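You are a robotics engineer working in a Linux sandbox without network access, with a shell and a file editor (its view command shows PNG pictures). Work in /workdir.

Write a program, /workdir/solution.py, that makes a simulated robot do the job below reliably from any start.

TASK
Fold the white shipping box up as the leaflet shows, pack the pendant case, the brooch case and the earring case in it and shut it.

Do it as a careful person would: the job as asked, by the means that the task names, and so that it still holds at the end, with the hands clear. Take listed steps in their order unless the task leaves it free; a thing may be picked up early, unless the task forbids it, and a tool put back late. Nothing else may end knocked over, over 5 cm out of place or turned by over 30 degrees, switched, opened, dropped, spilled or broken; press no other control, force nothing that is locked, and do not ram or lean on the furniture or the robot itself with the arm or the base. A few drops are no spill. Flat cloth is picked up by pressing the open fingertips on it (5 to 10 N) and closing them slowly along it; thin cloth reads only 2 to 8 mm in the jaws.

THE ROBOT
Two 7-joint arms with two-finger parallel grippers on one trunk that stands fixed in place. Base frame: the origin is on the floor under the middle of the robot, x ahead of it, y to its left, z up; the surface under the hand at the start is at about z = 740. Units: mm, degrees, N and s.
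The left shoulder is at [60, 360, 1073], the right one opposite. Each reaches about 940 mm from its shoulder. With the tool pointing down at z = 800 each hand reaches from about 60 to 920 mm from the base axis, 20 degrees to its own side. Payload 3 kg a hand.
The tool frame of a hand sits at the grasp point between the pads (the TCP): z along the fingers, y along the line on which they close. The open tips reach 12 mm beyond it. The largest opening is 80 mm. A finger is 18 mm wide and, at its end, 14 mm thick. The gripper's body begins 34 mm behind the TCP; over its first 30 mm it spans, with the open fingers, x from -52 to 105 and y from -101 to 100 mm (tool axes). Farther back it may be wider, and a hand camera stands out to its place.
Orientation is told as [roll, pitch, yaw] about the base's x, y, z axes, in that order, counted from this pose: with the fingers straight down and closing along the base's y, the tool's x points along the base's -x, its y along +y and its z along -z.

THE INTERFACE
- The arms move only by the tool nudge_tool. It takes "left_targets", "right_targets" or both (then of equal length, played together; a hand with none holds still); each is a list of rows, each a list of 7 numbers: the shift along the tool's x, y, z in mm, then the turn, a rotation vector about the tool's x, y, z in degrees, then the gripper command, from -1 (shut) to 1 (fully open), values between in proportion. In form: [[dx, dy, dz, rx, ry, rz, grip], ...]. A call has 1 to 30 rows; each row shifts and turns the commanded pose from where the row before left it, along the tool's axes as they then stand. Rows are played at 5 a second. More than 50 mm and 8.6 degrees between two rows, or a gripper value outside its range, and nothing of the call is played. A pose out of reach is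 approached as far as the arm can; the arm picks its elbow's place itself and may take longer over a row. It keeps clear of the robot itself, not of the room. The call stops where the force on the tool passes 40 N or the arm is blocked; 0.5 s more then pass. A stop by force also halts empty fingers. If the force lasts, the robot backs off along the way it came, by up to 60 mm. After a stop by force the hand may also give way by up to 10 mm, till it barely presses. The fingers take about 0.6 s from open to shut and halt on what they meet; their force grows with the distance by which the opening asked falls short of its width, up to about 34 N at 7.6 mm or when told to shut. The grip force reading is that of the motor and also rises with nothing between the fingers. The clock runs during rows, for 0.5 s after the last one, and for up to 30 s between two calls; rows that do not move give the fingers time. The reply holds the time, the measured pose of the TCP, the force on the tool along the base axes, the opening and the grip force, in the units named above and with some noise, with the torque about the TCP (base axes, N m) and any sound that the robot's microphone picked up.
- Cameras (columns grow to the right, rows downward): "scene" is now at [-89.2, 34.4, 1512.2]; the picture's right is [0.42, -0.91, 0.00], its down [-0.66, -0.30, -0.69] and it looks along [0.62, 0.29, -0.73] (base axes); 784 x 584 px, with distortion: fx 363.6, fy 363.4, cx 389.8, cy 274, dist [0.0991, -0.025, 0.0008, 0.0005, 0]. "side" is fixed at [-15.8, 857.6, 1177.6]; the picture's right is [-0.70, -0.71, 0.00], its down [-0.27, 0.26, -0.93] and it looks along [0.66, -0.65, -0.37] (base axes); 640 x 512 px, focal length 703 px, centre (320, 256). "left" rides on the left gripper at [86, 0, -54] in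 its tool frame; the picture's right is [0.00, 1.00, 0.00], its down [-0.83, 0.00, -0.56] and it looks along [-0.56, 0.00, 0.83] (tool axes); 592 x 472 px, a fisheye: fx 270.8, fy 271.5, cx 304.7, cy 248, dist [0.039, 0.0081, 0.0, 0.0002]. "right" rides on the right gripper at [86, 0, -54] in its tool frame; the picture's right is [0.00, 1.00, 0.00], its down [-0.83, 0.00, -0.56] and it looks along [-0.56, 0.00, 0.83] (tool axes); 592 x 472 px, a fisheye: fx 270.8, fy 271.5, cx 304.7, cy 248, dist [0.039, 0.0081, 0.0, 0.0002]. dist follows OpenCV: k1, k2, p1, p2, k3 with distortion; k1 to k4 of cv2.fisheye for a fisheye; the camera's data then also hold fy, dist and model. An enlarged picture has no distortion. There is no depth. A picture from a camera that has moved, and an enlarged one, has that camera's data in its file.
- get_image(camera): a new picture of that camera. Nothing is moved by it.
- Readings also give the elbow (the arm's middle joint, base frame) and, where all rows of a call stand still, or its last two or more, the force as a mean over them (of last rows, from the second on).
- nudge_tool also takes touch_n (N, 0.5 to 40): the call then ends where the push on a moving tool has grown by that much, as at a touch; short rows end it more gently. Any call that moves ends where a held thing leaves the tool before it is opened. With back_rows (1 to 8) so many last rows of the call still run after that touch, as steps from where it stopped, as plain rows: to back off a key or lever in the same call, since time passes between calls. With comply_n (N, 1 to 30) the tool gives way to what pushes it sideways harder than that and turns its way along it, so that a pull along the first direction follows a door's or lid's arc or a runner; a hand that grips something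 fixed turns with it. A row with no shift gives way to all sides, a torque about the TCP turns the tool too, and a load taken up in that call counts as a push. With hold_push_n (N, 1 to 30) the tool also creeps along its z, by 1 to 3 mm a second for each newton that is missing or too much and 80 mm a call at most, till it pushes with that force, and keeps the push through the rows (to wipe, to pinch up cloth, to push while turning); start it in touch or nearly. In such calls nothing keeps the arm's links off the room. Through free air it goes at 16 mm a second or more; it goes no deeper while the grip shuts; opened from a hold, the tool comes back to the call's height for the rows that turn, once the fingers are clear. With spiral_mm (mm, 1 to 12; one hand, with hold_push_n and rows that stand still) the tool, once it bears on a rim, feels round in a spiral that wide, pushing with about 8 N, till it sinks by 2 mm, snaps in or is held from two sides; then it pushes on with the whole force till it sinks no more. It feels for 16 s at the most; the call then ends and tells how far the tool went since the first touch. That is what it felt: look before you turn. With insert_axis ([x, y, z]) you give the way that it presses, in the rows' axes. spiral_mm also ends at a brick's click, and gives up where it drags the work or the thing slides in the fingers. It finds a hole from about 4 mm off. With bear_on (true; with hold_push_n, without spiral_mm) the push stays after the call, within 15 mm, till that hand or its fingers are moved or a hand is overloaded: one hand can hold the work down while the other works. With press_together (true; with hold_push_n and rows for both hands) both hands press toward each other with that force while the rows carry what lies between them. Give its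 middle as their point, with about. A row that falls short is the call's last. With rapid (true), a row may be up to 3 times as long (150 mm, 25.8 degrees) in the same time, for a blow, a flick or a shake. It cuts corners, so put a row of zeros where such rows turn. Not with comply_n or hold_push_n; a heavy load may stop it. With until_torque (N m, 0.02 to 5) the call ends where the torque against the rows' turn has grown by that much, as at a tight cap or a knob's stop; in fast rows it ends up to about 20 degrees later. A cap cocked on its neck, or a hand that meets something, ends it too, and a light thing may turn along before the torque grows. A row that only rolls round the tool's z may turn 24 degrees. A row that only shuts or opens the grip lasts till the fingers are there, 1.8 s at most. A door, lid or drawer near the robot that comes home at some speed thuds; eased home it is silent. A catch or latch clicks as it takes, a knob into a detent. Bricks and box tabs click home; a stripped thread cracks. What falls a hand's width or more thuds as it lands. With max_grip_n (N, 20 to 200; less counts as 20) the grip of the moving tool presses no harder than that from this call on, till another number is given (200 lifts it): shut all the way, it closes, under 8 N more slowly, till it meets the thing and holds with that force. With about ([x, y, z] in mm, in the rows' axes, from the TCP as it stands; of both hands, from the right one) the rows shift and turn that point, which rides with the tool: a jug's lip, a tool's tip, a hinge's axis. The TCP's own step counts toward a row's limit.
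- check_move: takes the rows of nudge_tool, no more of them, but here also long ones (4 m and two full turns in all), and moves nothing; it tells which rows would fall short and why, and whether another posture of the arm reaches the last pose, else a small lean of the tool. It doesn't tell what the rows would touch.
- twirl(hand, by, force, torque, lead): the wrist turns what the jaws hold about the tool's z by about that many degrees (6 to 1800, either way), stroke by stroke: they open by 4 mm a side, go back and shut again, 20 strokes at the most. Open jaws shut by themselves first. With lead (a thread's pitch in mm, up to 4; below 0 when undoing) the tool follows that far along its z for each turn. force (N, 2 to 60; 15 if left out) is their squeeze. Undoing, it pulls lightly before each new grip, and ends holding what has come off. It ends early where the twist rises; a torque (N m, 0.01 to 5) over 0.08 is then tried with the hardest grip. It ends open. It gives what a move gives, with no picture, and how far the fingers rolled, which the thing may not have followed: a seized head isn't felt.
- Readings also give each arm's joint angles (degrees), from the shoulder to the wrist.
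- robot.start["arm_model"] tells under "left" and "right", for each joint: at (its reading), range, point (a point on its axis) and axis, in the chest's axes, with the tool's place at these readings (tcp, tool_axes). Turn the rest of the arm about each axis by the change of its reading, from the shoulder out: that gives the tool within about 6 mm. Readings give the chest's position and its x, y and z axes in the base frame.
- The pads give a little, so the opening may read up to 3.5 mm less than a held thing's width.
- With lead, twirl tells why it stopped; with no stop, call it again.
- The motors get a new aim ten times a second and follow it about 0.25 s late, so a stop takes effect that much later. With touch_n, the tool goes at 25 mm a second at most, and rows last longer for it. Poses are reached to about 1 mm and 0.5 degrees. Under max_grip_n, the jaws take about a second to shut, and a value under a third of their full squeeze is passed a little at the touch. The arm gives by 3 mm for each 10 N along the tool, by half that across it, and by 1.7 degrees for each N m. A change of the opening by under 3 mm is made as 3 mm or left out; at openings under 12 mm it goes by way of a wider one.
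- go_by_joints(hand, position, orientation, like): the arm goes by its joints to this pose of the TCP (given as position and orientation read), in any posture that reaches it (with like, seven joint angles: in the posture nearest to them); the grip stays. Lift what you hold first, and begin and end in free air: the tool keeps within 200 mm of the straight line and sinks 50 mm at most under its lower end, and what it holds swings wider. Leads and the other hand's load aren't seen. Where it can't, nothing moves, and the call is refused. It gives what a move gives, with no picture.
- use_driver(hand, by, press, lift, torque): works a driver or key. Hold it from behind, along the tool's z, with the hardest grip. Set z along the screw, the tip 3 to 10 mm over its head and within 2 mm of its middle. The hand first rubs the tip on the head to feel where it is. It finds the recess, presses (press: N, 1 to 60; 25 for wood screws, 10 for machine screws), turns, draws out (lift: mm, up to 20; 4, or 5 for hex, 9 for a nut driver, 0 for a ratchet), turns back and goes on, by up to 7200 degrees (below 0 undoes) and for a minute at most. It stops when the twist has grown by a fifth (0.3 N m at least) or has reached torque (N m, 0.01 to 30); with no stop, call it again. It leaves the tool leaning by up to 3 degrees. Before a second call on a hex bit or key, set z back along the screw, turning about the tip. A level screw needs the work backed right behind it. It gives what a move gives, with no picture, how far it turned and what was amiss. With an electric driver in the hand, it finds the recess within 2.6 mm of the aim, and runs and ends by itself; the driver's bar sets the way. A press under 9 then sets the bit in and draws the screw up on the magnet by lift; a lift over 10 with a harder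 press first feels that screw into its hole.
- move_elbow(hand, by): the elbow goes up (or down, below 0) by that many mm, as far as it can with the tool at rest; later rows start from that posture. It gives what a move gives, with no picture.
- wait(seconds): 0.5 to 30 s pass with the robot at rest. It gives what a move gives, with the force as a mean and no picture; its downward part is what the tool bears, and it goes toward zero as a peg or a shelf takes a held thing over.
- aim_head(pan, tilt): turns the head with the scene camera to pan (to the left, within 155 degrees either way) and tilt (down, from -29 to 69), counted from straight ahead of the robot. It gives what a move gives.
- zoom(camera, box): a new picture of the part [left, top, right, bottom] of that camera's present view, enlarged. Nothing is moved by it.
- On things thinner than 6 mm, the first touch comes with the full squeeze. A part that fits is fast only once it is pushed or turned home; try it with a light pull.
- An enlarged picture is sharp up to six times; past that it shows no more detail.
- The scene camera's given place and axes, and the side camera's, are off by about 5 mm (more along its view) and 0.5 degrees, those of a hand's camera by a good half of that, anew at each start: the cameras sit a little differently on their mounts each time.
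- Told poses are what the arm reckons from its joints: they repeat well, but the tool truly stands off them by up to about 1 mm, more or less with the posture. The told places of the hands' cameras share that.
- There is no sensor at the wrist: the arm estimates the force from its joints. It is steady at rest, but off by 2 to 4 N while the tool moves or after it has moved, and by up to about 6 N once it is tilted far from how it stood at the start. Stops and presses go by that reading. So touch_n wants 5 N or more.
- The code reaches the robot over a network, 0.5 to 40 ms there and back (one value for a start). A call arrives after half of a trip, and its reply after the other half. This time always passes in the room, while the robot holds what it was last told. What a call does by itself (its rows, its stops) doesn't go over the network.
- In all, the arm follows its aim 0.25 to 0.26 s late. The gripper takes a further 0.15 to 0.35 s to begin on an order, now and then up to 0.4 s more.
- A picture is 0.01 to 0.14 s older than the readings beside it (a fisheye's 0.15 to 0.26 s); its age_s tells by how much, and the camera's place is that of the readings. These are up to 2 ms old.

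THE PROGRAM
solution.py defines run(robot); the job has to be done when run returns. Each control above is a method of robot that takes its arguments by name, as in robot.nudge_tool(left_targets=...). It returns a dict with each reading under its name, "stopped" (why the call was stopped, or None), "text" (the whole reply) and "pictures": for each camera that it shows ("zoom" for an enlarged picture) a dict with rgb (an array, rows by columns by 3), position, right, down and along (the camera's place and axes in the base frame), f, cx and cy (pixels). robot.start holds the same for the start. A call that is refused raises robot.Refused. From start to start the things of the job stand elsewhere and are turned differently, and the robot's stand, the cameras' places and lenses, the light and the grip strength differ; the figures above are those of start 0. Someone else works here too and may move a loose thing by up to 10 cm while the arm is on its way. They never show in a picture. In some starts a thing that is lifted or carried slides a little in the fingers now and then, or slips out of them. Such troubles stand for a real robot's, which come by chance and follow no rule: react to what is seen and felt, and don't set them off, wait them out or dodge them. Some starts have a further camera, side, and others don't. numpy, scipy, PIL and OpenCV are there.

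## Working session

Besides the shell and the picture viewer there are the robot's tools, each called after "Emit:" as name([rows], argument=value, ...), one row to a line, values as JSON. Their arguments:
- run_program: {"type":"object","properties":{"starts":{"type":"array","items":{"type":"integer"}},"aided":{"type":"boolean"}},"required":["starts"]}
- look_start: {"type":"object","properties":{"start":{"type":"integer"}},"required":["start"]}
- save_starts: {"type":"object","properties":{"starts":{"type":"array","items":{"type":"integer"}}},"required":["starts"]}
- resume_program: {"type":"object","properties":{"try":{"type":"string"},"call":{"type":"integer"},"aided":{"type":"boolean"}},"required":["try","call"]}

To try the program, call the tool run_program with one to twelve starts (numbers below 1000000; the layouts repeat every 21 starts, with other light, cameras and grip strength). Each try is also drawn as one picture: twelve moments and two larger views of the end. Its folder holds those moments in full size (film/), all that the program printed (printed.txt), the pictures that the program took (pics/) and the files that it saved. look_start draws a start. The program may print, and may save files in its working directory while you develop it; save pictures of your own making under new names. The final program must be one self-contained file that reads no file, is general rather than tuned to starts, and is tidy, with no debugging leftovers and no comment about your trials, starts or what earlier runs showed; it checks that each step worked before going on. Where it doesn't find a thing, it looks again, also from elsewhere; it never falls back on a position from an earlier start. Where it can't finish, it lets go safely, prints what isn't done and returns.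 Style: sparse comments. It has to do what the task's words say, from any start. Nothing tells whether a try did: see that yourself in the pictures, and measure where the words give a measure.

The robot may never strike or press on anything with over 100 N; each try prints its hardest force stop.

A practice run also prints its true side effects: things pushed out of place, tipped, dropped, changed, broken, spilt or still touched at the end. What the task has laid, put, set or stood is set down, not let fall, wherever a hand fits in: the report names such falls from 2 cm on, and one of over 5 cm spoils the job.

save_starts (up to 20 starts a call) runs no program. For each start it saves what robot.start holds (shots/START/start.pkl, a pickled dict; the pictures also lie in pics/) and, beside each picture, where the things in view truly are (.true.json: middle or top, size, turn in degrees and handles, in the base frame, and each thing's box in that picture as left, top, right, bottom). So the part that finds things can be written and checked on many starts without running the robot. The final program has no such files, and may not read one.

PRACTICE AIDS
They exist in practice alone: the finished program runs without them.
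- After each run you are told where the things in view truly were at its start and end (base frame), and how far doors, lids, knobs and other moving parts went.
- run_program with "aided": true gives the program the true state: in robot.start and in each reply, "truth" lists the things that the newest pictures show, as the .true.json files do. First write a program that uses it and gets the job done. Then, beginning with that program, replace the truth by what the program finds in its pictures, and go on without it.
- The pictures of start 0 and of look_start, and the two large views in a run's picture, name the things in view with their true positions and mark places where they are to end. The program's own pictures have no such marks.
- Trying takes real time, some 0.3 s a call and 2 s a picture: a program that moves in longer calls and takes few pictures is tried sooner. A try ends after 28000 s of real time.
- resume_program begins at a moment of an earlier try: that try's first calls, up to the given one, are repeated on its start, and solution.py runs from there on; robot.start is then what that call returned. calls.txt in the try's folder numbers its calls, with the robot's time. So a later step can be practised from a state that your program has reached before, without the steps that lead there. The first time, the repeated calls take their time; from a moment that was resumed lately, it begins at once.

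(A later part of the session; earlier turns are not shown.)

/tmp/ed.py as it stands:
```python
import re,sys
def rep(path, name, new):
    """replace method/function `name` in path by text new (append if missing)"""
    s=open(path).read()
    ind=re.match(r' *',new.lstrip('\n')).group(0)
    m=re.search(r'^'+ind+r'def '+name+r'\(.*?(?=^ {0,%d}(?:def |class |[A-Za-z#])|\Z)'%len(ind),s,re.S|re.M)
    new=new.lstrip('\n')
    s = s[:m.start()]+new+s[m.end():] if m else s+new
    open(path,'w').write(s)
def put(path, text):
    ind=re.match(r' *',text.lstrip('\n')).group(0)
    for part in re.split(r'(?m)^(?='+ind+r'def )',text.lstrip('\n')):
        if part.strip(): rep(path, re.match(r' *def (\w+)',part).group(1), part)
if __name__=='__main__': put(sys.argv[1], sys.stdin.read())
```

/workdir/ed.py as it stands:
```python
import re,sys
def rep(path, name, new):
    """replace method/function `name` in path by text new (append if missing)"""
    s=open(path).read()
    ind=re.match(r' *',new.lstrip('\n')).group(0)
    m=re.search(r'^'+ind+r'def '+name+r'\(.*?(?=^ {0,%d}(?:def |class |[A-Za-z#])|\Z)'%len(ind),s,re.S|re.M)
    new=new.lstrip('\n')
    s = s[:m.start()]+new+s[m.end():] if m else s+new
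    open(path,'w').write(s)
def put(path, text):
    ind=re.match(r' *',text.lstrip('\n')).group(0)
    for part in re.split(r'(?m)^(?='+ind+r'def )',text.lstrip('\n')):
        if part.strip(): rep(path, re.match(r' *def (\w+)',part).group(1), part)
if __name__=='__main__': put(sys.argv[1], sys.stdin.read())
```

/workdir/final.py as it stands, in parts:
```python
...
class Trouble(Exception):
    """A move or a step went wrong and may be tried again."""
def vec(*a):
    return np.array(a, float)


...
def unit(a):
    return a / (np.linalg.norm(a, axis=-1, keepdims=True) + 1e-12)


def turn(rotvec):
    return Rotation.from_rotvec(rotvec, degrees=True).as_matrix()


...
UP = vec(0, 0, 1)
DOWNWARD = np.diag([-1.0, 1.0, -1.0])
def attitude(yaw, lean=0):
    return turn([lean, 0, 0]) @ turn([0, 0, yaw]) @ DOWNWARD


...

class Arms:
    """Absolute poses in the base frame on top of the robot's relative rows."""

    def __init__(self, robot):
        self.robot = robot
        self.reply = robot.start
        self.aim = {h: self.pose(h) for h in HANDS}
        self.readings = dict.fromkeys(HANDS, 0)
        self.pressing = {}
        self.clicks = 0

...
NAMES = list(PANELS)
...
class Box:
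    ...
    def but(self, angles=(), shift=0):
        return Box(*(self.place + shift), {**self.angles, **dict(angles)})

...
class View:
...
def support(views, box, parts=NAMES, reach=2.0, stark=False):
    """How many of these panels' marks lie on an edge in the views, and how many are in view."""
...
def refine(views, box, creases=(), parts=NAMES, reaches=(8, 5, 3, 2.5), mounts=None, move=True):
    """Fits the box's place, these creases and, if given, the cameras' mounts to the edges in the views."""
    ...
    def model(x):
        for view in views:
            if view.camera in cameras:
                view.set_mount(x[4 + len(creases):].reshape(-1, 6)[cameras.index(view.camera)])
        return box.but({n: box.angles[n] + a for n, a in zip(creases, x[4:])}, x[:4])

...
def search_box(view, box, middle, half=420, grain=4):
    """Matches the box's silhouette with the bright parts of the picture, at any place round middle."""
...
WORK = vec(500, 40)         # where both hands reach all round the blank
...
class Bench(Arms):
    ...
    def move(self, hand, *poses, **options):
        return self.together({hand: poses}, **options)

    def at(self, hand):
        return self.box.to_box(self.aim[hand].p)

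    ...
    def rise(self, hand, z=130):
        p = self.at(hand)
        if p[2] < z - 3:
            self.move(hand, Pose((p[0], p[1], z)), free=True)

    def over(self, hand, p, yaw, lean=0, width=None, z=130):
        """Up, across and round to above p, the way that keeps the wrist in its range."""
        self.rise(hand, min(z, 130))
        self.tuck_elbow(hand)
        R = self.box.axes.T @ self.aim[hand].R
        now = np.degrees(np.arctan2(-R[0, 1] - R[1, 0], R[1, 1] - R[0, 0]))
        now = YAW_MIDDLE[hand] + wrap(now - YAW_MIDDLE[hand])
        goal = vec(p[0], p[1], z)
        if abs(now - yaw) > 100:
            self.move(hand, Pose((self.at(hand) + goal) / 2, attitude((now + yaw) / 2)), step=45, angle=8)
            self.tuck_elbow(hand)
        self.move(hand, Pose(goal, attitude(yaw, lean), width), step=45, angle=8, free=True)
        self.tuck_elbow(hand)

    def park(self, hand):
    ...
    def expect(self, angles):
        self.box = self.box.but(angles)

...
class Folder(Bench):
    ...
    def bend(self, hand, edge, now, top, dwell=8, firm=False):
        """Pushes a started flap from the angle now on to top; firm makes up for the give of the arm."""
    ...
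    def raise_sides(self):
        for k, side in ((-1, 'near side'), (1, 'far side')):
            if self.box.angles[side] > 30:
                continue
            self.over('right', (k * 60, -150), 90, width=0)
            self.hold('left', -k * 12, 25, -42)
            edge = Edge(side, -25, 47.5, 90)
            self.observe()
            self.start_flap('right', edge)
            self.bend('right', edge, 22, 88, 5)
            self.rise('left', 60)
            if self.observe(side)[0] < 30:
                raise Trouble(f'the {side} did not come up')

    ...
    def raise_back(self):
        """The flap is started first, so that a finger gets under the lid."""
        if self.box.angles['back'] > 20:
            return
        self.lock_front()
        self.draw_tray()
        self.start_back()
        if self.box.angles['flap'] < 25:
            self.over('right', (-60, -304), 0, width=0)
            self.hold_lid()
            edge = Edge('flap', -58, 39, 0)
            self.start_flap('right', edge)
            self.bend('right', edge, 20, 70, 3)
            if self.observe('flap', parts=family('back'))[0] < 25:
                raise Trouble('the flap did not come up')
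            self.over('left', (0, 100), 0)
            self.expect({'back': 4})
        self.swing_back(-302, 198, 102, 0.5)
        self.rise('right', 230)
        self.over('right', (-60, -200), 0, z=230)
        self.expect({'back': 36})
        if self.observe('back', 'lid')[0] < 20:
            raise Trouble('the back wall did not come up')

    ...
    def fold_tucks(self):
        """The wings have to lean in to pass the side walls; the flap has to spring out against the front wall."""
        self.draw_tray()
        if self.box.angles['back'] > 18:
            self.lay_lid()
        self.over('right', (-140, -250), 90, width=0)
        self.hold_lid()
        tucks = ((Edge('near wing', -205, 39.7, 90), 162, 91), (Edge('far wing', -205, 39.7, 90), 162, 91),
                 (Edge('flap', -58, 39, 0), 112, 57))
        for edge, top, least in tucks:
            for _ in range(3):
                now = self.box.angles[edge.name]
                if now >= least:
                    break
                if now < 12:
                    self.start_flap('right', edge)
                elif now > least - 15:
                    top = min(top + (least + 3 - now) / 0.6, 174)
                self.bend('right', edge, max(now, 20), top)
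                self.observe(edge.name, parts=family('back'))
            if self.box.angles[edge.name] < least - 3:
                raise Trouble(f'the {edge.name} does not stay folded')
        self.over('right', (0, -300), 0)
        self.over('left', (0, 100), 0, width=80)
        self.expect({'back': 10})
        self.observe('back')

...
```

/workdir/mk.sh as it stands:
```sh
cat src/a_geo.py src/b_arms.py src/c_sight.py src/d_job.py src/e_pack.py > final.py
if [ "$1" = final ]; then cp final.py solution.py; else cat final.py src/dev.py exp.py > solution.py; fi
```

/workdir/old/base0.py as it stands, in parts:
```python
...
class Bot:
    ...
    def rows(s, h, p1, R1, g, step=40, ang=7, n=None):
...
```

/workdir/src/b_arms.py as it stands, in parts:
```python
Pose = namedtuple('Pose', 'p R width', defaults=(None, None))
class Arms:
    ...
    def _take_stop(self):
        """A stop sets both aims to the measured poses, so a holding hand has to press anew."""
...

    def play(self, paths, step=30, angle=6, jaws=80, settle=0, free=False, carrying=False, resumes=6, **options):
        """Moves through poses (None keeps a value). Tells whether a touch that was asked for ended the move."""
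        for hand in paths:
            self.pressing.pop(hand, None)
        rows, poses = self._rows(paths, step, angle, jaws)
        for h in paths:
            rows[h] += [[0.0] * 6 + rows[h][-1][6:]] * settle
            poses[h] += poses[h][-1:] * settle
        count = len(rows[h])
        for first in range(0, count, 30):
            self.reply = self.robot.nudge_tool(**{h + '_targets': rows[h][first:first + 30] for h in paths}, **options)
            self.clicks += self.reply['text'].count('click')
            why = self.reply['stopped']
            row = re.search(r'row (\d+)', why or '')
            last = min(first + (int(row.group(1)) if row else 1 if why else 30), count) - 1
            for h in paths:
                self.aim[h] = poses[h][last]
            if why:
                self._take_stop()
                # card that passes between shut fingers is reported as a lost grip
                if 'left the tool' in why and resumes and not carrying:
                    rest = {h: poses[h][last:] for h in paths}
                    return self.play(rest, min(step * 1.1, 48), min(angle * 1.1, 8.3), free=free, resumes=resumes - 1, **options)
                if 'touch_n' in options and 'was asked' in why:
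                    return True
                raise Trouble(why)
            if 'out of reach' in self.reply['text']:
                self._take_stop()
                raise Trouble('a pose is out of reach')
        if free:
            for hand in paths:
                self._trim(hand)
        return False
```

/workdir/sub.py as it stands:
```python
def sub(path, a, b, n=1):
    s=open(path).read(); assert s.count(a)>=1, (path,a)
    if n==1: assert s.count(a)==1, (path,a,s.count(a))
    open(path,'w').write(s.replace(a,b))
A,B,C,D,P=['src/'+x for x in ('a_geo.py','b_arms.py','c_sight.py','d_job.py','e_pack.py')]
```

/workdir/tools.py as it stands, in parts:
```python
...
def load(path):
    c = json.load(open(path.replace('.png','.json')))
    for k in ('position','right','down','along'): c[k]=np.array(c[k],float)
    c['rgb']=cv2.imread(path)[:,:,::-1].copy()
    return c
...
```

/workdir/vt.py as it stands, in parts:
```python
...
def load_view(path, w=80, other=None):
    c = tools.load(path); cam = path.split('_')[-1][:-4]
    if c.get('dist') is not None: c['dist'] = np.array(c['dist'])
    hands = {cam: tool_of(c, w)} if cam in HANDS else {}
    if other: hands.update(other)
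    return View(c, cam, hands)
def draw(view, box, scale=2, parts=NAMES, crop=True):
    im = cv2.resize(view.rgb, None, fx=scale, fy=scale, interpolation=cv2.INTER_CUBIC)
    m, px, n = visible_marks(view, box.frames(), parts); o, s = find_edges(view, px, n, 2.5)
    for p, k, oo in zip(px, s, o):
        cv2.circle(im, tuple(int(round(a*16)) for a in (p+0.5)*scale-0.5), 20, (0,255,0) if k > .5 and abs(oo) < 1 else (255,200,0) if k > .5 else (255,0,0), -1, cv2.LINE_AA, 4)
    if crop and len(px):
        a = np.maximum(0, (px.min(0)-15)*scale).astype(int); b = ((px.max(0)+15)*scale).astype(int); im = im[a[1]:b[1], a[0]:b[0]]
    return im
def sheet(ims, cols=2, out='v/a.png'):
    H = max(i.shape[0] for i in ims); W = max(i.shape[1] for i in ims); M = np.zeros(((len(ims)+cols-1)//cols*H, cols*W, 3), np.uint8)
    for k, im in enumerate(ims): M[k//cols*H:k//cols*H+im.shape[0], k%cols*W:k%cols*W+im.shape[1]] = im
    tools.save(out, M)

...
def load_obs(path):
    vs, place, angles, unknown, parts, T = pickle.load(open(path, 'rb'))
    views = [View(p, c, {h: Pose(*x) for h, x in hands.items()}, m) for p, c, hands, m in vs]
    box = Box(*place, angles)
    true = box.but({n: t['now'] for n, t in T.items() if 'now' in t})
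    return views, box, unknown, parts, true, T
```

```bash
cd /workdir; cat > tj2.py <<'E'
import sys,re,ast
run,a,b=sys.argv[1],float(sys.argv[2]),float(sys.argv[3])
log={l.split()[0]:l for l in open(f'runs/{run}/log.txt')}
for l in open(f'runs/{run}/joints.txt'):
    n,t=l.split()[:2]
    if a<=float(t)<=b:
        x=[ast.literal_eval(x) for x in re.findall(r'\[.*?\]',l)]
        L=log[n]; m=re.search(r' ([rR])(\[.*?\])',L)
        if m.group(1)=='R' or 'elbow' in L: print(t,L.split()[2],m.group(2),[round(v) for v in x[2]],[round(v) for v in x[3]])
E
python3 tj2.py 080_start53 838 866; echo; python3 tj2.py 080_start48 750 772;  echo; python3 tj2.py 080_start47 655 672; python3 - <<'E'
import pickle,glob
s=pickle.load(open(sorted(glob.glob('shots/*/start.pkl'))[0],'rb'))
m=s['arm_model']['right']; print(m)
E
```

```text
838.1 rise:1 [-57.9 -312 129.7] [-18, 1, 41, 153, -1, 25, 24] [143, -330, 1387]
839.0 over:2 [0 -300 129.6] [-16, 11, 36, 142, -13, 30, 31] [195, -348, 1370]
848.4 over:13 [-0.1 -304.4 109.4] [-41, 23, 53, 142, 61, 31, 43] [230, -422, 1345]
849.4 tuck_elbow:move_elbow [-0.1 -304.3 109.6] [-34, 20, 45, 142, 65, 34, 41] [227, -401, 1351]
858.3 swing_back:5 [-0.3 -304.9 16.9] [-29, 38, 40, 136, 66, 24, 30] [299, -433, 1283]
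861.6 swing_back:14 [0.3 -245.7 37.5] [-24, 37, 44, 134, 70, 20, 33] [301, -407, 1288]

757.7 over:13 [0.2 -304.4 110.2] [-16, 15, 27, 141, 71, 39, 38] [219, -365, 1358]
766.8 swing_back:5 [-0.1 -304.6 16.8] [-14, 33, 25, 135, 76, 32, 25] [294, -383, 1299]
770.1 swing_back:14 [0.4 -245.6 37.3] [-11, 32, 30, 134, 79, 29, 30] [290, -363, 1305]

658.0 spread_hands:5 [-11.2 -149.7 189 ] [-22, 22, 59, 126, -26, 46, 53] [231, -351, 1351]
664.8 over:12 [-140.4 -249.9 130.3] [-67, 25, 94, 157, -48, 35, -22] [188, -447, 1361]
666.0 tuck_elbow:move_elbow [-140.4 -250.2 130.2] [-75, 12, 106, 159, -27, 27, -37] [148, -384, 1386]
{'at': [31.01, 11.34, 5.35, 110.9, -1.25, 57.79, 36.88], 'range': [[-164.0, 164.0], [-99.0, 99.0], [-164.0, 164.0], [6.0, 174.0], [-164.0, 164.0], [-33.0, 179.0], [-209.0, 119.0]], 'point': [[60.0, -360.0, 0.0], [60.0, -360.0, 0.0], [113.3, -328.0, 309.8], [178.3, -279.9, 293.7], [474.4, -59.8, 158.9], [474.4, -59.8, 158.9], [544.8, -6.9, 52.0]], 'axis': [[0.0, 0.0, 1.0], [-0.5152, 0.8571, 0.0], [0.1686, 0.1013, 0.9805], [-0.5912, 0.8063, 0.0183], [0.6767, 0.5083, -0.5326], [-0.6007, 0.7995, -0.0002], [0.0004, 0.0001, -1.0]], 'slides': [False, False, False, False, False, False, False], 'tcp': [544.8, -6.9, -48.0], 'tool_axes': [[-1.0, -0.0007, -0.0004], [-0.0007, 1.0, 0.0001], [0.0004, 0.0001, -1.0]]}
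```

```bash
cd /workdir; python3 - <<'E'
from sub import *
sub(B,"\n\nclass Arms:",'''

def arm_at(model, joints):
    """A point on each joint's axis and the axes, at these joint angles."""
    points, axes = vec(*model['point']), unit(vec(*model['axis']))
    for k, angle in enumerate(joints - model['at']):
        R = turn(axes[k] * angle)
        points[k:], axes[k:] = (points[k:] - points[k]) @ R.T + points[k], axes[k:] @ R.T
    return points, axes


def elbow_in(model, joints, y):
    """The joint angles that keep the hand where it is and bring the right elbow in toward y."""
    low, high = np.transpose(model['range'])
    for _ in range(30):
        points, axes = arm_at(model, joints)
        idle = np.linalg.svd(np.c_[np.cross(points, axes), axes].T)[2][-1]
        inward = idle[:3] @ np.cross(axes[:3], points[3] - points[:3])[:, 1]
        after = joints + 2 * np.sign(inward) * idle
        if points[3, 1] > y or abs(inward) < 20 or np.any((after < low + 12) | (after > high - 12)):
            break
        joints = after
    return joints


class Arms:''')
E
sh mk.sh; cat > te.py <<'E'
from final import *
import pickle,glob,ast,sys
m=pickle.load(open(sorted(glob.glob('shots/*/start.pkl'))[0],'rb'))['arm_model']['right']
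def tcp(j):
    p=np.r_[vec(*m['point']),[m['tcp']]]; a=np.r_[unit(vec(*m['axis'])),[UP]]
    for k,t in enumerate(j-m['at']):
        R=turn(a[k]*t); p[k:],a[k:]=(p[k:]-p[k])@R.T+p[k],a[k:]@R.T
    return p[-1]
run=sys.argv[1]
log={l.split()[0]:l for l in open(f'runs/{run}/log.txt')}
last=None
for l in open(f'runs/{run}/joints.txt'):
    n,t=l.split()[:2]; x=[ast.literal_eval(x) for x in re.findall(r'\[.*?\]',l)]
    if x[3][1]<-345 and ' R[' in log[n] and 'over' in log[n]:
        j=vec(*x[2]); k=elbow_in(m,j,-310)
        print(t,j.round().astype(int),k.round().astype(int),round(x[3][1]),arm_at(m,j)[0][3,1].round(),arm_at(m,k)[0][3,1].round(),np.linalg.norm(tcp((j+k)/2)-tcp(j)).round(1),np.linalg.norm(tcp(k)-tcp(j)).round(1))
E
python3 te.py 080_start53; python3 te.py 080_start47 | tail -8
```

```text
3.1 [ 31 -14  -9 149  -3  45  24] [ -9 -16  32 149  12  46  13] -370 -370.0 -313.0 6.8 1.0
83.4 [ 25  -7  -4 141   0  46  22] [-16  -8  38 141   7  46  16] -346 -346.0 -317.0 4.3 0.6
270.2 [-15  32  48 120 -35  43 -68] [  4  24  28 121 -18  38 -79] -357 -358.0 -308.0 7.0 1.8
272.4 [ -16   49   52   99  -46   56 -127] [   3   37   27  101  -22   48 -140] -374 -374.0 -310.0 13.8 2.8
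617.1 [-12  15  22 141  70  42  37] [ 29  15 -20 141  77  51  34] -364 -364.0 -310.0 8.4 1.2
778.0 [-10  40  40 102 -33  50 -46] [  5  35  22 103 -17  46 -54] -353 -353.0 -309.0 5.3 1.6
839.0 [-16  11  36 142 -13  30  31] [ 25   9  -3 142   1  30  21] -348 -348.0 -309.0 6.0 0.9
848.4 [-41  23  53 142  61  31  43] [ -2  15  13 141  74  43  37] -422 -422.0 -346.0 16.2 2.3
1000.7 [-20  12  33 144  76  43 -55] [ 22  10  -9 144  81  50 -56] -364 -364.0 -322.0 6.9 1.0
225.0 [-16  33  49 119 -36  44 -68] [  4  25  28 121 -18  38 -80] -362 -362.0 -309.0 8.1 1.9
227.2 [ -17   50   53   98  -47   57 -127] [   3   37   27  100  -22   47 -140] -377 -377.0 -310.0 15.3 2.9
576.5 [-20  16  29 141  68  40  39] [ 21  14 -12 140  75  49  35] -375 -375.0 -320.0 9.1 1.3
664.8 [-67  25  94 157 -48  35 -22] [-88   7 121 160 -15  25 -45] -447 -447.0 -356.0 12.7 1.6
719.6 [ -8  41  38 100 -32  50 -48] [  4  36  23 101 -18  47 -56] -348 -348.0 -310.0 3.9 1.4
781.4 [-13  12  33 140 -13  30  30] [ 23  10  -1 141   0  30  21] -346 -346.0 -309.0 4.8 0.8
790.7 [-38  22  49 140  60  33  43] [  2  15   9 139  73  45  37] -415 -415.0 -342.0 15.3 2.2
957.7 [-16  13  28 142  74  45 -54] [ 26  12 -14 142  80  53 -56] -361 -362.0 -316.0 7.2 1.1
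```

```bash
cd /workdir; python3 - <<'E'
from sub import *
s=open(B).read()
i=s.index('\ndef arm_at'); j=s.index('\nclass Arms:')
open(B,'w').write(s[:i]+s[j:])
sub(B,"free=False, carrying=False, resumes=6, **options):","free=False, carrying=False, tuck=False, resumes=6, **options):")
sub(B,"""        count = len(rows[h])
        for first in range(0, count, 30):
            self.reply = self.robot.nudge_tool(**{h + '_targets': rows[h][first:first + 30] for h in paths}, **options)""","""        count, batch = len(rows[h]), 6 if tuck else 30
        for first in range(0, count, batch):
            if tuck:
                self.tuck_elbow()
            self.reply = self.robot.nudge_tool(**{h + '_targets': rows[h][first:first + batch] for h in paths}, **options)""")
sub(B,"1 if why else 30)","1 if why else batch)")
sub(B,"""        if free:
            for hand in paths:""","""        if tuck:
            self.tuck_elbow()
        if free:
            for hand in paths:""")
sub(D,"""        self.tuck_elbow(hand)
        R = self.box.axes.T""","""        R = self.box.axes.T""")
sub(D,"""        if abs(now - yaw) > 100:
            self.move(hand, Pose((self.at(hand) + goal) / 2, attitude((now + yaw) / 2)), step=45, angle=8)
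            self.tuck_elbow(hand)
        self.move(hand, Pose(goal, attitude(yaw, lean), width), step=45, angle=8, free=True)
        self.tuck_elbow(hand)
""","""        halfway = [Pose((self.at(hand) + goal) / 2, attitude((now + yaw) / 2))] if abs(now - yaw) > 100 else []
        self.move(hand, *halfway, Pose(goal, attitude(yaw, lean), width), step=45, angle=8, free=True, tuck=hand == 'right')
""")
E
python3 ed.py src/b_arms.py <<'E'
    def tuck_elbow(self):
        """The right elbow drifts out toward the wall; this swings it back while the hand stays."""
        joints = vec(*self.reply['right_joint angles'])
        if self.reply['right_elbow'][1] > -340 or abs(joints[2]) < 15:
            return
        p, R, _ = self.aim['right']
        orientation = Rotation.from_matrix(R @ DOWNWARD).as_euler('xyz', degrees=True)
        like = joints + (joints[2] + 10 * np.sign(joints[1])) * vec(1, 0, -1, 0, 0, 0, 0)
        with suppress(self.robot.Refused):
            self.reply = self.robot.go_by_joints(hand='right', position=p.tolist(), orientation=orientation.tolist(), like=like.tolist())
        if self.reply['stopped']:
            why = self.reply['stopped']
            self._take_stop()
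            raise Trouble(why)

E
sed -n 1,12p src/b_arms.py
for s in 46 53; do echo == $s; grep -A12 "== 8" runs/080_start$s/out.txt | cut -c1-150; done; grep -A45 "^[0-9]* [0-9.]* draw_tray\|xxx" runs/080_start53/log.txt >/dev/null; t=$(grep "== 8" runs/080_start53/out.txt | sed 's/.*t=//'); awk -v t=$t '$2>=t && $2<t+62' runs/080_start53/log.txt | grep -v wait: | cut -c1-130
```

```text
Pose = namedtuple('Pose', 'p R width', defaults=(None, None))


class Arms:
    """Absolute poses in the base frame on top of the robot's relative rows."""

    def __init__(self, robot):
        self.robot = robot
        self.reply = robot.start
        self.aim = {h: self.pose(h) for h in HANDS}
        self.readings = dict.fromkeys(HANDS, 0)
== 46
== 8 folding the wings and the flap t=651.6
  664 o97 [503.1 115.4  -0.5] e[ 1.1 -0.6 -0.5] 444/586 s0.96/351 ba=9 li=-1/-2 ffe=80/90
  672 o99 [501.7 116.   -0.3] e[-0.3 -0.  -0.3] 260/335 s0.93/235
  677 o101 [501.9 116.   -0.4] e[-0.1  1.  -0.4] 204/211 s0.98/210H ba=0/10
  716 o103 [502.9 115.5  -0.1] e[-0.1  0.5 -0.1] 167/214 s0.81/212H nw=3/92
  749 o108 [502.9 115.9  -0.2] e[-0.1 -0.1 -0.2] 479/719 s0.90/427 ba=11/11 fl=37/36 nw=95/92 fw=0/0 ffe=84/90
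  757 o110 [502.6 116.4  -0.2] e[-0.4  0.4 -0.2] 266/356 s0.91/229
  763 o112 [502.6 116.2  -0. ] e[-0.4  1.2 -0. ] 200/231 s0.97/206H ba=0/11
  785 o114 [503.1 116.1  -0.1] e[ 0.1  1.1 -0.1] 204/239 s0.96/207H nw=96/99
  825 o116 [502.6 115.8  -0.1] e[-0.4  0.8 -0.1] 164/211 s0.83/176H fw=92/93
  848 o118 [504.3 115.6  -0.4] e[ 1.3  0.6 -0.4] 143/207 s0.84/175H fl=64/62
  856 o120 [502.8 116.9  -0.1] e[-0.2 -0.1 -0.1] 321/485 s0.82/315 ba=13
== 9 standing the back wall up t=855.8
== 53
== 8 folding the wings and the flap t=645.4
  658 o97 [502.5 116.4  -0.4] e[ 0.5  0.4 -0.4] 398/581 s0.92/340 ba=9 li=-1/-2
  664 o99 [500.3 116.8  -0.1] e[-1.7  0.8 -0.1] 235/340 s0.86/236
  669 o101 [499.7 116.5  -0.1] e[-2.3  0.5 -0.1] 199/211 s0.97/210H ba=0/10
  706 o103 [499.9 116.5   0.1] e[-2.1  1.5  0.1] 164/213 s0.81/212H nw=8/93
  739 o108 [501.4 115.7  -0. ] e[-0.6 -1.3 -0. ] 480/706 s0.93/413 ba=11/11 fl=37/36 nw=95/93 fw=-1/0 ffe=84/90
  746 o110 [500.9 116.9   0. ] e[-1.1 -0.1  0. ] 242/369 s0.81/228
  751 o112 [500.8 117.4  -0.1] e[-1.2  1.4 -0.1] 187/234 s0.94/204H ba=0/10
  774 o114 [501.3 117.4  -0.1] e[-0.7  1.4 -0.1] 185/238 s0.94/206H nw=97/99
  814 o116 [501.  116.7  -0.1] e[-2.   0.7 -0.1] 145/206 s0.74/172H fw=95/95
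  837 o118 [501.5 117.2  -0.2] e[-1.5  1.2 -0.2] 126/207 s0.74/173H fl=63/63
  845 o120 [501.9 117.5  -0.2] e[-0.1 -0.5 -0.2] 325/491 s0.82/318 ba=12
== 9 standing the back wall up t=844.9
394 647.0 over:2 l[-0.5 72.2 65.1]F[-1 -2 26]w80.0g0 R[-112.2 -130.5 229.9]F[2 1 1]w0.0g19 
395 648.3 lay_lid:4 l[-0.5 72.2 65.1]F[-2 -1 27]w80.0g0 R[-111.6 -129.8 117.3]F[1 0 0]w0.0g18 
396 651.7 lay_lid:14 l[-0.4 72.2 65.1]F[-2 -0 26]w80.0g0 R[-112.2 -182.9 19.6]F[1 -0 1]w0.0g19 
398 655.5 rise:4 l[-0.4 72.2 65.1]F[-2 -0 26]w80.0g0 R[-112 -183.9 129.9]F[0 1 -1]w0.0g19 
399 656.6 rise:3 L[-1.7 72.2 130.5]F[1 2 -0]w80.0g0 r[-111.6 -182.8 129.7]F[0 1 -1]w0.0g19 
403 661.2 over:12 l[-2 71.5 130.1]F[1 1 1]w80.0g0 R[-139.6 -249.7 130.4]F[1 -0 -1]w0.0g18 
404 662.7 over:5 L[-0.5 -142 129.7]F[1 2 0]w80.0g0 r[-139.7 -249.4 130.3]F[0 -0 -1]w0.0g19 
408 665.5 bear_down:5 L[0.1 -142.7 23.1]F[1 1 1]w80.0g0 r[-139.1 -249 130.2]F[-0 -0 -1]w0.0g19 
409 667.6 bear_down:8 L[-0 -141.8 16.8]F[-3 3 29]w80.0g0 r[-139.8 -249 130.5]F[-0 -0 -1]w0.0g19 
413 669.6 over:2 l[0.6 -141.5 16.8]F[-3 3 30]w80.0g0 R[-153.7 -204.4 130.4]F[-0 -1 0]w0.0g19 
414 671.1 start_flap:5 l[0.6 -141.5 16.8]F[-3 3 29]w80.0g0 R[-151.1 -204.6 18.5]F[1 0 -0]w0.0g19 
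415 672.7 start_flap:5 l[0.6 -141.5 16.8]F[-4 4 30]w80.0g0 R[-150.9 -204.8 12.1]F[2 0 -2]w0.0g19 
416 674.2 start_flap:5 l[0.6 -141.5 16.8]F[-3 3 29]w80.0g0 R[-145.4 -204.8 12.2]F[1 -0 -1]w0.0g18 
417 675.3 start_flap:3 l[0.6 -141.5 16.8]F[-3 3 29]w80.0g0 R[-143.7 -205.2 12.2]F[1 -0 -1]w0.0g19 
418 676.4 start_flap:3 l[0.6 -141.5 16.8]F[-3 3 29]w80.0g0 R[-143.4 -205.1 12.2]F[-3 -2 -1]w0.0g19 
419 680.8 start_flap:19 l[1.1 -141.7 16.9]F[-3 2 29]w80.0g0 R[-131 -205.8 40.4]F[-9 -4 2]w0.0g19 
421 685.0 start_flap:6 l[1.1 -141.7 16.9]F[-3 3 29]w80.0g0 R[-151.2 -205.2 18.9]F[-0 -1 0]w0.0g18 
422 691.5 bend:30 l[1.2 -141.6 16.9]F[-3 3 28]w80.0g0 R[-77.5 -205 32.3]F[-2 -2 4]w0.0g19 
423 692.6 bend:3 l[1.2 -141.6 16.9]F[-3 4 28]w80.0g0 R[-74.6 -205.2 27.3]F[1 -3 4]w0.0g19 
425 704.1 bend:12 l[1.2 -141.7 16.9]F[-3 2 29]w80.0g0 R[-151.2 -204.3 47.1]F[2 -0 0]w0.0g19 
426 705.2 rise:3 l[1.2 -141.7 16.9]F[-2 2 28]w80.0g0 R[-151.1 -205 109.6]F[1 -1 -1]w0.0g19 
```

```bash
cd /workdir; cat t3.py | head -30; python3 t3.py 080_start46 103
```

```text
from vt import *
ims=[]
for a in sys.argv[2:]:
    views, box, u, parts, true, T = load_obs(f'runs/{sys.argv[1]}/obs{int(a):03d}.pkl')
    b=refine(views,true,parts=parts)
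    print(a,u,b.place,support(views,b,parts))
    for v in views:
        im=draw(v,b,1.0,parts,crop=False); ims.append(im)
sheet(ims,2)
103 ('near wing',) [505.12 106.02 740.63  -2.31] (np.float64(36.09560433608403), 183)
```

View /workdir/v/a.png

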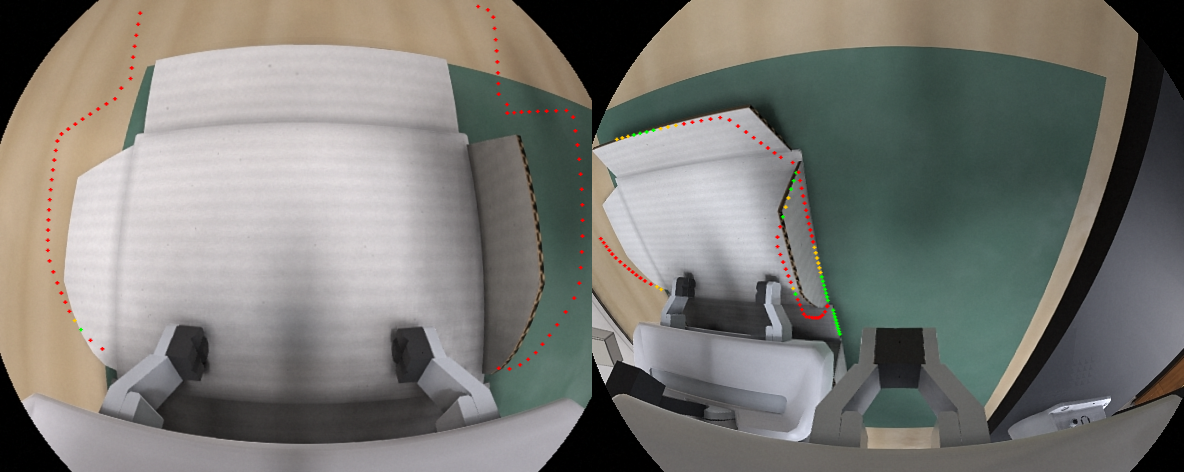

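```bash
cd /workdir; python3 - <<'E'
from sub import *
sub(D,"""                self.bend('right', edge, max(now, 20), top)
""","""                self.bend('right', edge, max(now, 20), top)
                self.expect({edge.name: max(now, 0.58 * top)})
""")
sub(D,"""            self.rise('left', 60)
""","""            self.rise('left', 60)
            self.expect({side: 48})
""")
sub(D,"""            self.bend('right', edge, 20, 70, 3)
""","""            self.bend('right', edge, 20, 70, 3)
            self.expect({'flap': 36})
""")
E
grep -h "== 2" -B3 runs/080_start{43,45}/out.txt | cut -c1-120; for s in 47 53; do grep -B5 -A1 "passed its limit" runs/080_start$s/log.txt | cut -c1-150; done; grep -h "start_flap:19\|start_flap:2[0-9]" runs/080_start4[35]/log.txt | cut -c1-130
```

```text
  88 o19 [506.9  40.2  -0.8] e[ 0.9 -0.8  0.2] 471/501 s0.98/395
  93 o21 [506.6  40.6  -0.7] e[ 0.6 -0.4  0.3] 335/347 s0.99/307H
  124 o23 [506.7  40.3  -0.9] e[ 0.7 -0.7  0.1] 325/356 s0.99/196 fs=48/48
== 2 creasing the sides t=124.5
--
  98 o21 [499.   42.7   0.1] e[-0.  -0.3  0.1] 493/513 s0.99/418
  103 o23 [498.8  42.8   0.1] e[-0.2 -0.2  0.1] 358/365 s0.99/318H
  136 o25 [498.7  43.    0. ] e[-0.3 -0.   0. ] 327/369 s0.98/221 fs=48/48
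== 2 creasing the sides t=135.8
374 631.1 bear_down:8 L[-0.7 -142.1 16.7]F[-5 0 25]w80.0g0 r[-140.5 -250.5 130.5]F[0 -1 1]w0.0g32 
375 632.2 wait:wait l[-0.7 -142.1 16.7]F[-5 0 25]w80.0g0 r[-140.5 -250.4 130.5]F[1 -1 1]w0.0g32 
378 634.0 over:2 l[-0.2 -140.9 16.7]F[-5 0 26]w80.0g0 R[-153.9 -205 129.8]F[1 -1 2]w0.0g32 
379 635.5 start_flap:5 l[-0.2 -140.9 16.7]F[-5 -0 25]w80.0g0 R[-151.8 -205.5 18.2]F[0 0 1]w0.0g32 
380 637.0 start_flap:5 l[-0.2 -140.9 16.7]F[-4 -0 25]w80.0g0 R[-151.8 -205.2 12 ]F[2 -1 2]w0.0g33 
381 638.4 start_flap:6 l[0.5 -140.2 17.3]F[-1 1 7]w80.0g0 R[-147.7 -205.4 12.9]F[-1 -2 1]w10.1g0 stopped in row 5 (right hand): the force on the tool 
382 640.0 _take_stop:5 L[0.1 -140.7 16.8]F[-5 3 29]w79.8g0 r[-147.4 -204.9 12.1]F[0 -1 1]w0.0g0 
50 63.6 start_flap:5 l[12.1 25.5 17 ]F[-6 4 26]w80.0g0 R[-164.1 -25 19.2]F[2 -1 0]w0.0g14 
51 65.1 start_flap:5 l[12.1 25.5 16.9]F[-7 4 27]w80.0g0 R[-164 -25.3 12.2]F[1 1 -1]w0.0g14 
52 66.7 start_flap:5 l[12.1 25.5 16.9]F[-6 4 26]w80.0g0 R[-157.8 -25.9 12.7]F[0 0 -1]w0.0g14 
53 67.8 start_flap:3 l[12.2 25.5 17 ]F[-6 4 26]w80.0g0 R[-156.1 -25 12.5]F[0 -0 -0]w0.0g14 
54 68.9 start_flap:3 l[12.2 25.5 17 ]F[-6 4 26]w80.0g0 R[-155.8 -25.1 12.5]F[-4 0 2]w0.0g15 
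55 71.2 start_flap:19 l[15.3 25.4 17.9]F[0 2 1]w80.0g0 R[-151.5 -26.1 25.2]F[-0 -1 -1]w0.0g14 stopped in row 9 (left hand): the force on the tool pass
56 72.7 _take_stop:5 L[14.6 25.3 17 ]F[1 1 27]w80.0g0 r[-151.6 -26.1 25.2]F[0 -1 -1]w0.0g14 
47 63.5 start_flap:19 l[14.2 24.7 17.6]F[0 1 26]w79.9g0 R[-142.2 -25.2 45.8]F[-6 -3 1]w0.0g24 
76 105.8 start_flap:19 l[-11.2 24 17.5]F[-5 3 26]w79.9g0 R[141.2 -25.3 48.4]F[6 -1 2]w0.0g25 
201 340.3 start_flap:23 L[0.5 159.7 58.2]F[2 8 3]w0.0g25 r[1 -47.7 14.6]F[-4 -4 24]w50.0g0 
329 551.2 start_flap:19 l[0.8 -142.5 17.4]F[-3 3 26]w79.9g0 R[-58.1 -293.7 39.9]F[-4 -8 3]w0.0g24 
383 637.9 start_flap:19 l[0.8 -141.6 17.3]F[-1 3 26]w79.9g0 R[-133.3 -205.9 40.2]F[-9 -1 1]w0.0g24 
401 678.9 start_flap:19 l[0.2 -141.9 17.3]F[-1 2 26]w79.9g0 R[131.3 -205.7 42 ]F[6 2 1]w0.0g23 
54 73.3 start_flap:19 l[13.4 25.3 17.2]F[-3 2 25]w80.1g0 R[-142.4 -25.3 46.2]F[-8 -3 2]w0.0g16 
83 116.9 start_flap:19 l[-11.9 24.2 17.3]F[-4 1 24]w80.1g0 R[141.2 -25.7 48.4]F[6 -1 1]w0.0g16 
209 353.3 start_flap:23 L[0.2 159 57.7]F[-1 7 4]w0.0g14 r[1.3 -48.2 14.6]F[-3 -5 24]w50.1g0 
338 562.5 start_flap:19 l[-0.8 -141.8 17.2]F[-7 7 25]w80.1g0 R[-58.2 -292.9 40.4]F[-3 -10 4]w0.0g15 
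392 648.5 start_flap:19 l[1.3 -141.9 17.2]F[-3 1 22]w80.1g0 R[-132.7 -205.3 39.6]F[-9 -4 2]w0.0g15 
409 687.0 start_flap:19 l[0.2 -141.9 17.1]F[-3 0 22]w80.1g0 R[131.8 -205.1 42 ]F[6 -1 2]w0.0g14 
```

```bash
cd /workdir; awk '$2>=713 && $2<742' runs/080_start53/log.txt | grep -v wait: | cut -c1-330 | tail -18
```

```text
435 713.8 start_flap:3 l[0.5 -141.7 16.9]F[-3 2 29]w80.0g0 R[-143.6 -205.2 12.7]F[0 1 -1]w0.0g19 
436 714.9 start_flap:3 l[0.5 -141.7 16.9]F[-3 2 29]w80.0g0 R[-140.8 -205.5 12.3]F[-0 1 -1]w0.0g19 
437 716.0 start_flap:3 l[0.5 -141.7 16.9]F[-2 2 29]w80.0g0 R[-139.5 -205.8 12.4]F[-0 1 -1]w0.0g19 
438 717.2 start_flap:3 l[0.6 -141.7 16.9]F[-3 2 29]w80.0g0 R[-137.4 -205 12.2]F[0 1 -1]w0.0g19 
439 719.3 back_off:8 l[0.6 -141.7 16.9]F[-3 3 29]w80.0g0 R[-136.9 -205.3 52.5]F[2 -0 -2]w0.0g19 
440 720.4 rise:3 l[0.6 -141.8 16.9]F[-2 2 28]w80.0g0 R[-137.5 -205.3 129.9]F[1 -0 -0]w0.0g18 
441 721.5 back_off:3 L[-0.5 -141.4 20.8]F[1 0 -1]w80.0g0 r[-137.2 -204.7 129.8]F[1 0 -0]w0.0g19 
442 722.8 rise:4 L[-0.2 -141.7 130.4]F[0 2 1]w80.0g0 r[-137.1 -204.7 129.7]F[1 0 -0]w0.0g19 
443 724.2 rise:4 l[0.1 -141.6 130.1]F[-1 2 1]w80.0g0 R[-137.1 -205 240.3]F[0 -1 -1]w0.0g19 
444 726.7 over:12 l[0.1 -141.7 130.2]F[0 2 1]w80.0g0 R[-37 -223.5 239.9]F[1 1 -1]w0.0g19 right hand out of reach, approached as far as the arm can: row 10 (row 10: the arm would meet the other arm; short by 7.0 mm and 5.0 degrees)
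445 729.8 over:13 L[-50.8 283.5 240.9]F[0 -1 -0]w80.0g0 r[-37.1 -223.5 239.8]F[1 1 -1]w0.0g19 
446 730.9 over:3 l[-50.6 283.2 240.9]F[1 -0 0]w80.0g0 R[-51.7 -316.5 239.7]F[1 -2 -2]w79.6g0 
447 732.0 find_box:aim_head l[-50.6 283.3 240.9]F[1 0 0]w80.0g0 r[-51.6 -316 239.6]F[1 -2 -2]w79.6g0 
449 733.4 find_box:aim_head l[-50.6 283.3 240.8]F[1 -0 0]w80.0g0 r[-51.6 -316 239.6]F[1 -2 -2]w79.6g0 
451 735.0 find_box:aim_head l[-50.6 283.3 240.8]F[1 -0 0]w80.0g0 r[-51.6 -316 239.6]F[1 -2 -2]w79.6g0 
453 736.3 over:3 l[-50.9 283.5 240.9]F[1 0 1]w80.0g0 R[-10 -229.7 239.9]F[1 0 0]w79.6g0 
454 737.6 over:3 L[-9.4 169.7 239.6]F[-0 0 0]w80.0g0 r[-9.5 -230.2 239 ]F[0 -1 -0]w79.6g0 
```

```bash
cd /workdir; cat vt.py | head -50; ls runs/080_start53/pics | grep scene; ls runs/080_start46/pics | grep scene
```

```text
import sys, time, json, glob, importlib, numpy as np, cv2
import tools
from final import *
import final as F
np.set_printoptions(precision=2, suppress=True, linewidth=170)
CAM_R = np.array([[0,1,0],[-0.8288,0,-0.5595],[-0.5595,0,0.8288]])
def tool_of(c, w=80):
    A = np.array([c['right'], c['down'], c['along']]); R = A.T @ CAM_R
    return Pose(c['position'] - R @ vec(86,0,-54), R, w)
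def load_view(path, w=80, other=None):
    c = tools.load(path); cam = path.split('_')[-1][:-4]
    if c.get('dist') is not None: c['dist'] = np.array(c['dist'])
    hands = {cam: tool_of(c, w)} if cam in HANDS else {}
    if other: hands.update(other)
    return View(c, cam, hands)
def draw(view, box, scale=2, parts=NAMES, crop=True):
    im = cv2.resize(view.rgb, None, fx=scale, fy=scale, interpolation=cv2.INTER_CUBIC)
    m, px, n = visible_marks(view, box.frames(), parts); o, s = find_edges(view, px, n, 2.5)
    for p, k, oo in zip(px, s, o):
        cv2.circle(im, tuple(int(round(a*16)) for a in (p+0.5)*scale-0.5), 20, (0,255,0) if k > .5 and abs(oo) < 1 else (255,200,0) if k > .5 else (255,0,0), -1, cv2.LINE_AA, 4)
    if crop and len(px):
        a = np.maximum(0, (px.min(0)-15)*scale).astype(int); b = ((px.max(0)+15)*scale).astype(int); im = im[a[1]:b[1], a[0]:b[0]]
    return im
def sheet(ims, cols=2, out='v/a.png'):
    H = max(i.shape[0] for i in ims); W = max(i.shape[1] for i in ims); M = np.zeros(((len(ims)+cols-1)//cols*H, cols*W, 3), np.uint8)
    for k, im in enumerate(ims): M[k//cols*H:k//cols*H+im.shape[0], k%cols*W:k%cols*W+im.shape[1]] = im
    tools.save(out, M)

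import pickle
def load_obs(path):
    vs, place, angles, unknown, parts, T = pickle.load(open(path, 'rb'))
    views = [View(p, c, {h: Pose(*x) for h, x in hands.items()}, m) for p, c, hands, m in vs]
    box = Box(*place, angles)
    true = box.but({n: t['now'] for n, t in T.items() if 'now' in t})
    return views, box, unknown, parts, true, T
000_scene.json
000_scene.png
004_scene.json
004_scene.png
496_scene.json
496_scene.png
498_scene.json
498_scene.png
500_scene.json
500_scene.png
000_scene.json
000_scene.png
004_scene.json
004_scene.png
496_scene.json
496_scene.png
498_scene.json
498_scene.png
500_scene.json
500_scene.png
```

```bash
cd /workdir; sh mk.sh; cat > tf.py <<'E'
from vt import *
ims=[]
for run in ('080_start53','080_start46'):
    views, box, u, parts, true, T = load_obs(f'runs/{run}/obs103.pkl')
    good=box.but({'near wing':92,'back':11})
    for k in (496,498,500):
        v=load_view(f'runs/{run}/pics/{k}_scene.png')
        for name,b0 in (('bad',box.but({'near wing':5})),('good',good)):
            s=search_box(v,b0,WORK+(70,0)); b=refine([v],s)
            f,n=support([v],b); f2,n2=support([v],b,NAMES,3,True)
            print(run,k,name,s.place,b.place,f'{f:.0f}/{n} {f2:.0f}/{n2}')
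            if k==496: ims.append(draw(v,b,2.5))
sheet(ims,2)
E
python3 tf.py
```

```text
080_start53 496 bad [486.  100.  740.4  24. ] [482.41  94.98 740.4   25.1 ] 97/430 125/397
080_start53 496 good [518.  116.  740.4   0. ] [516.71 115.65 740.4   -0.01] 250/367 264/325
080_start53 498 bad [486.   96.  740.4  24. ] [480.84  90.44 740.4   25.28] 94/414 121/384
080_start53 498 good [514.  116.  740.4   0. ] [513.77 112.84 740.4    0.23] 241/359 252/317
080_start53 500 bad [490.  100.  740.4  24. ] [485.45  95.58 740.4   24.79] 92/432 115/397
080_start53 500 good [518.  120.  740.4   0. ] [517.71 118.17 740.4    0.08] 250/368 263/326
080_start46 496 bad [482.    96.   740.63  24.  ] [476.8   91.83 740.63  24.8 ] 76/389 93/355
080_start46 496 good [510.   112.   740.63   0.  ] [510.04 115.05 740.63  -0.28] 241/360 254/319
080_start46 498 bad [470.    96.   740.63  28.  ] [474.02  92.38 740.63  25.72] 78/380 95/353
080_start46 498 good [510.   116.   740.63   0.  ] [510.25 114.87 740.63  -0.24] 246/357 253/315
080_start46 500 bad [482.    92.   740.63  24.  ] [479.16  90.71 740.63  24.04] 72/396 92/359
080_start46 500 good [510.   116.   740.63   0.  ] [509.8  114.6  740.63  -0.38] 223/369 249/328
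```

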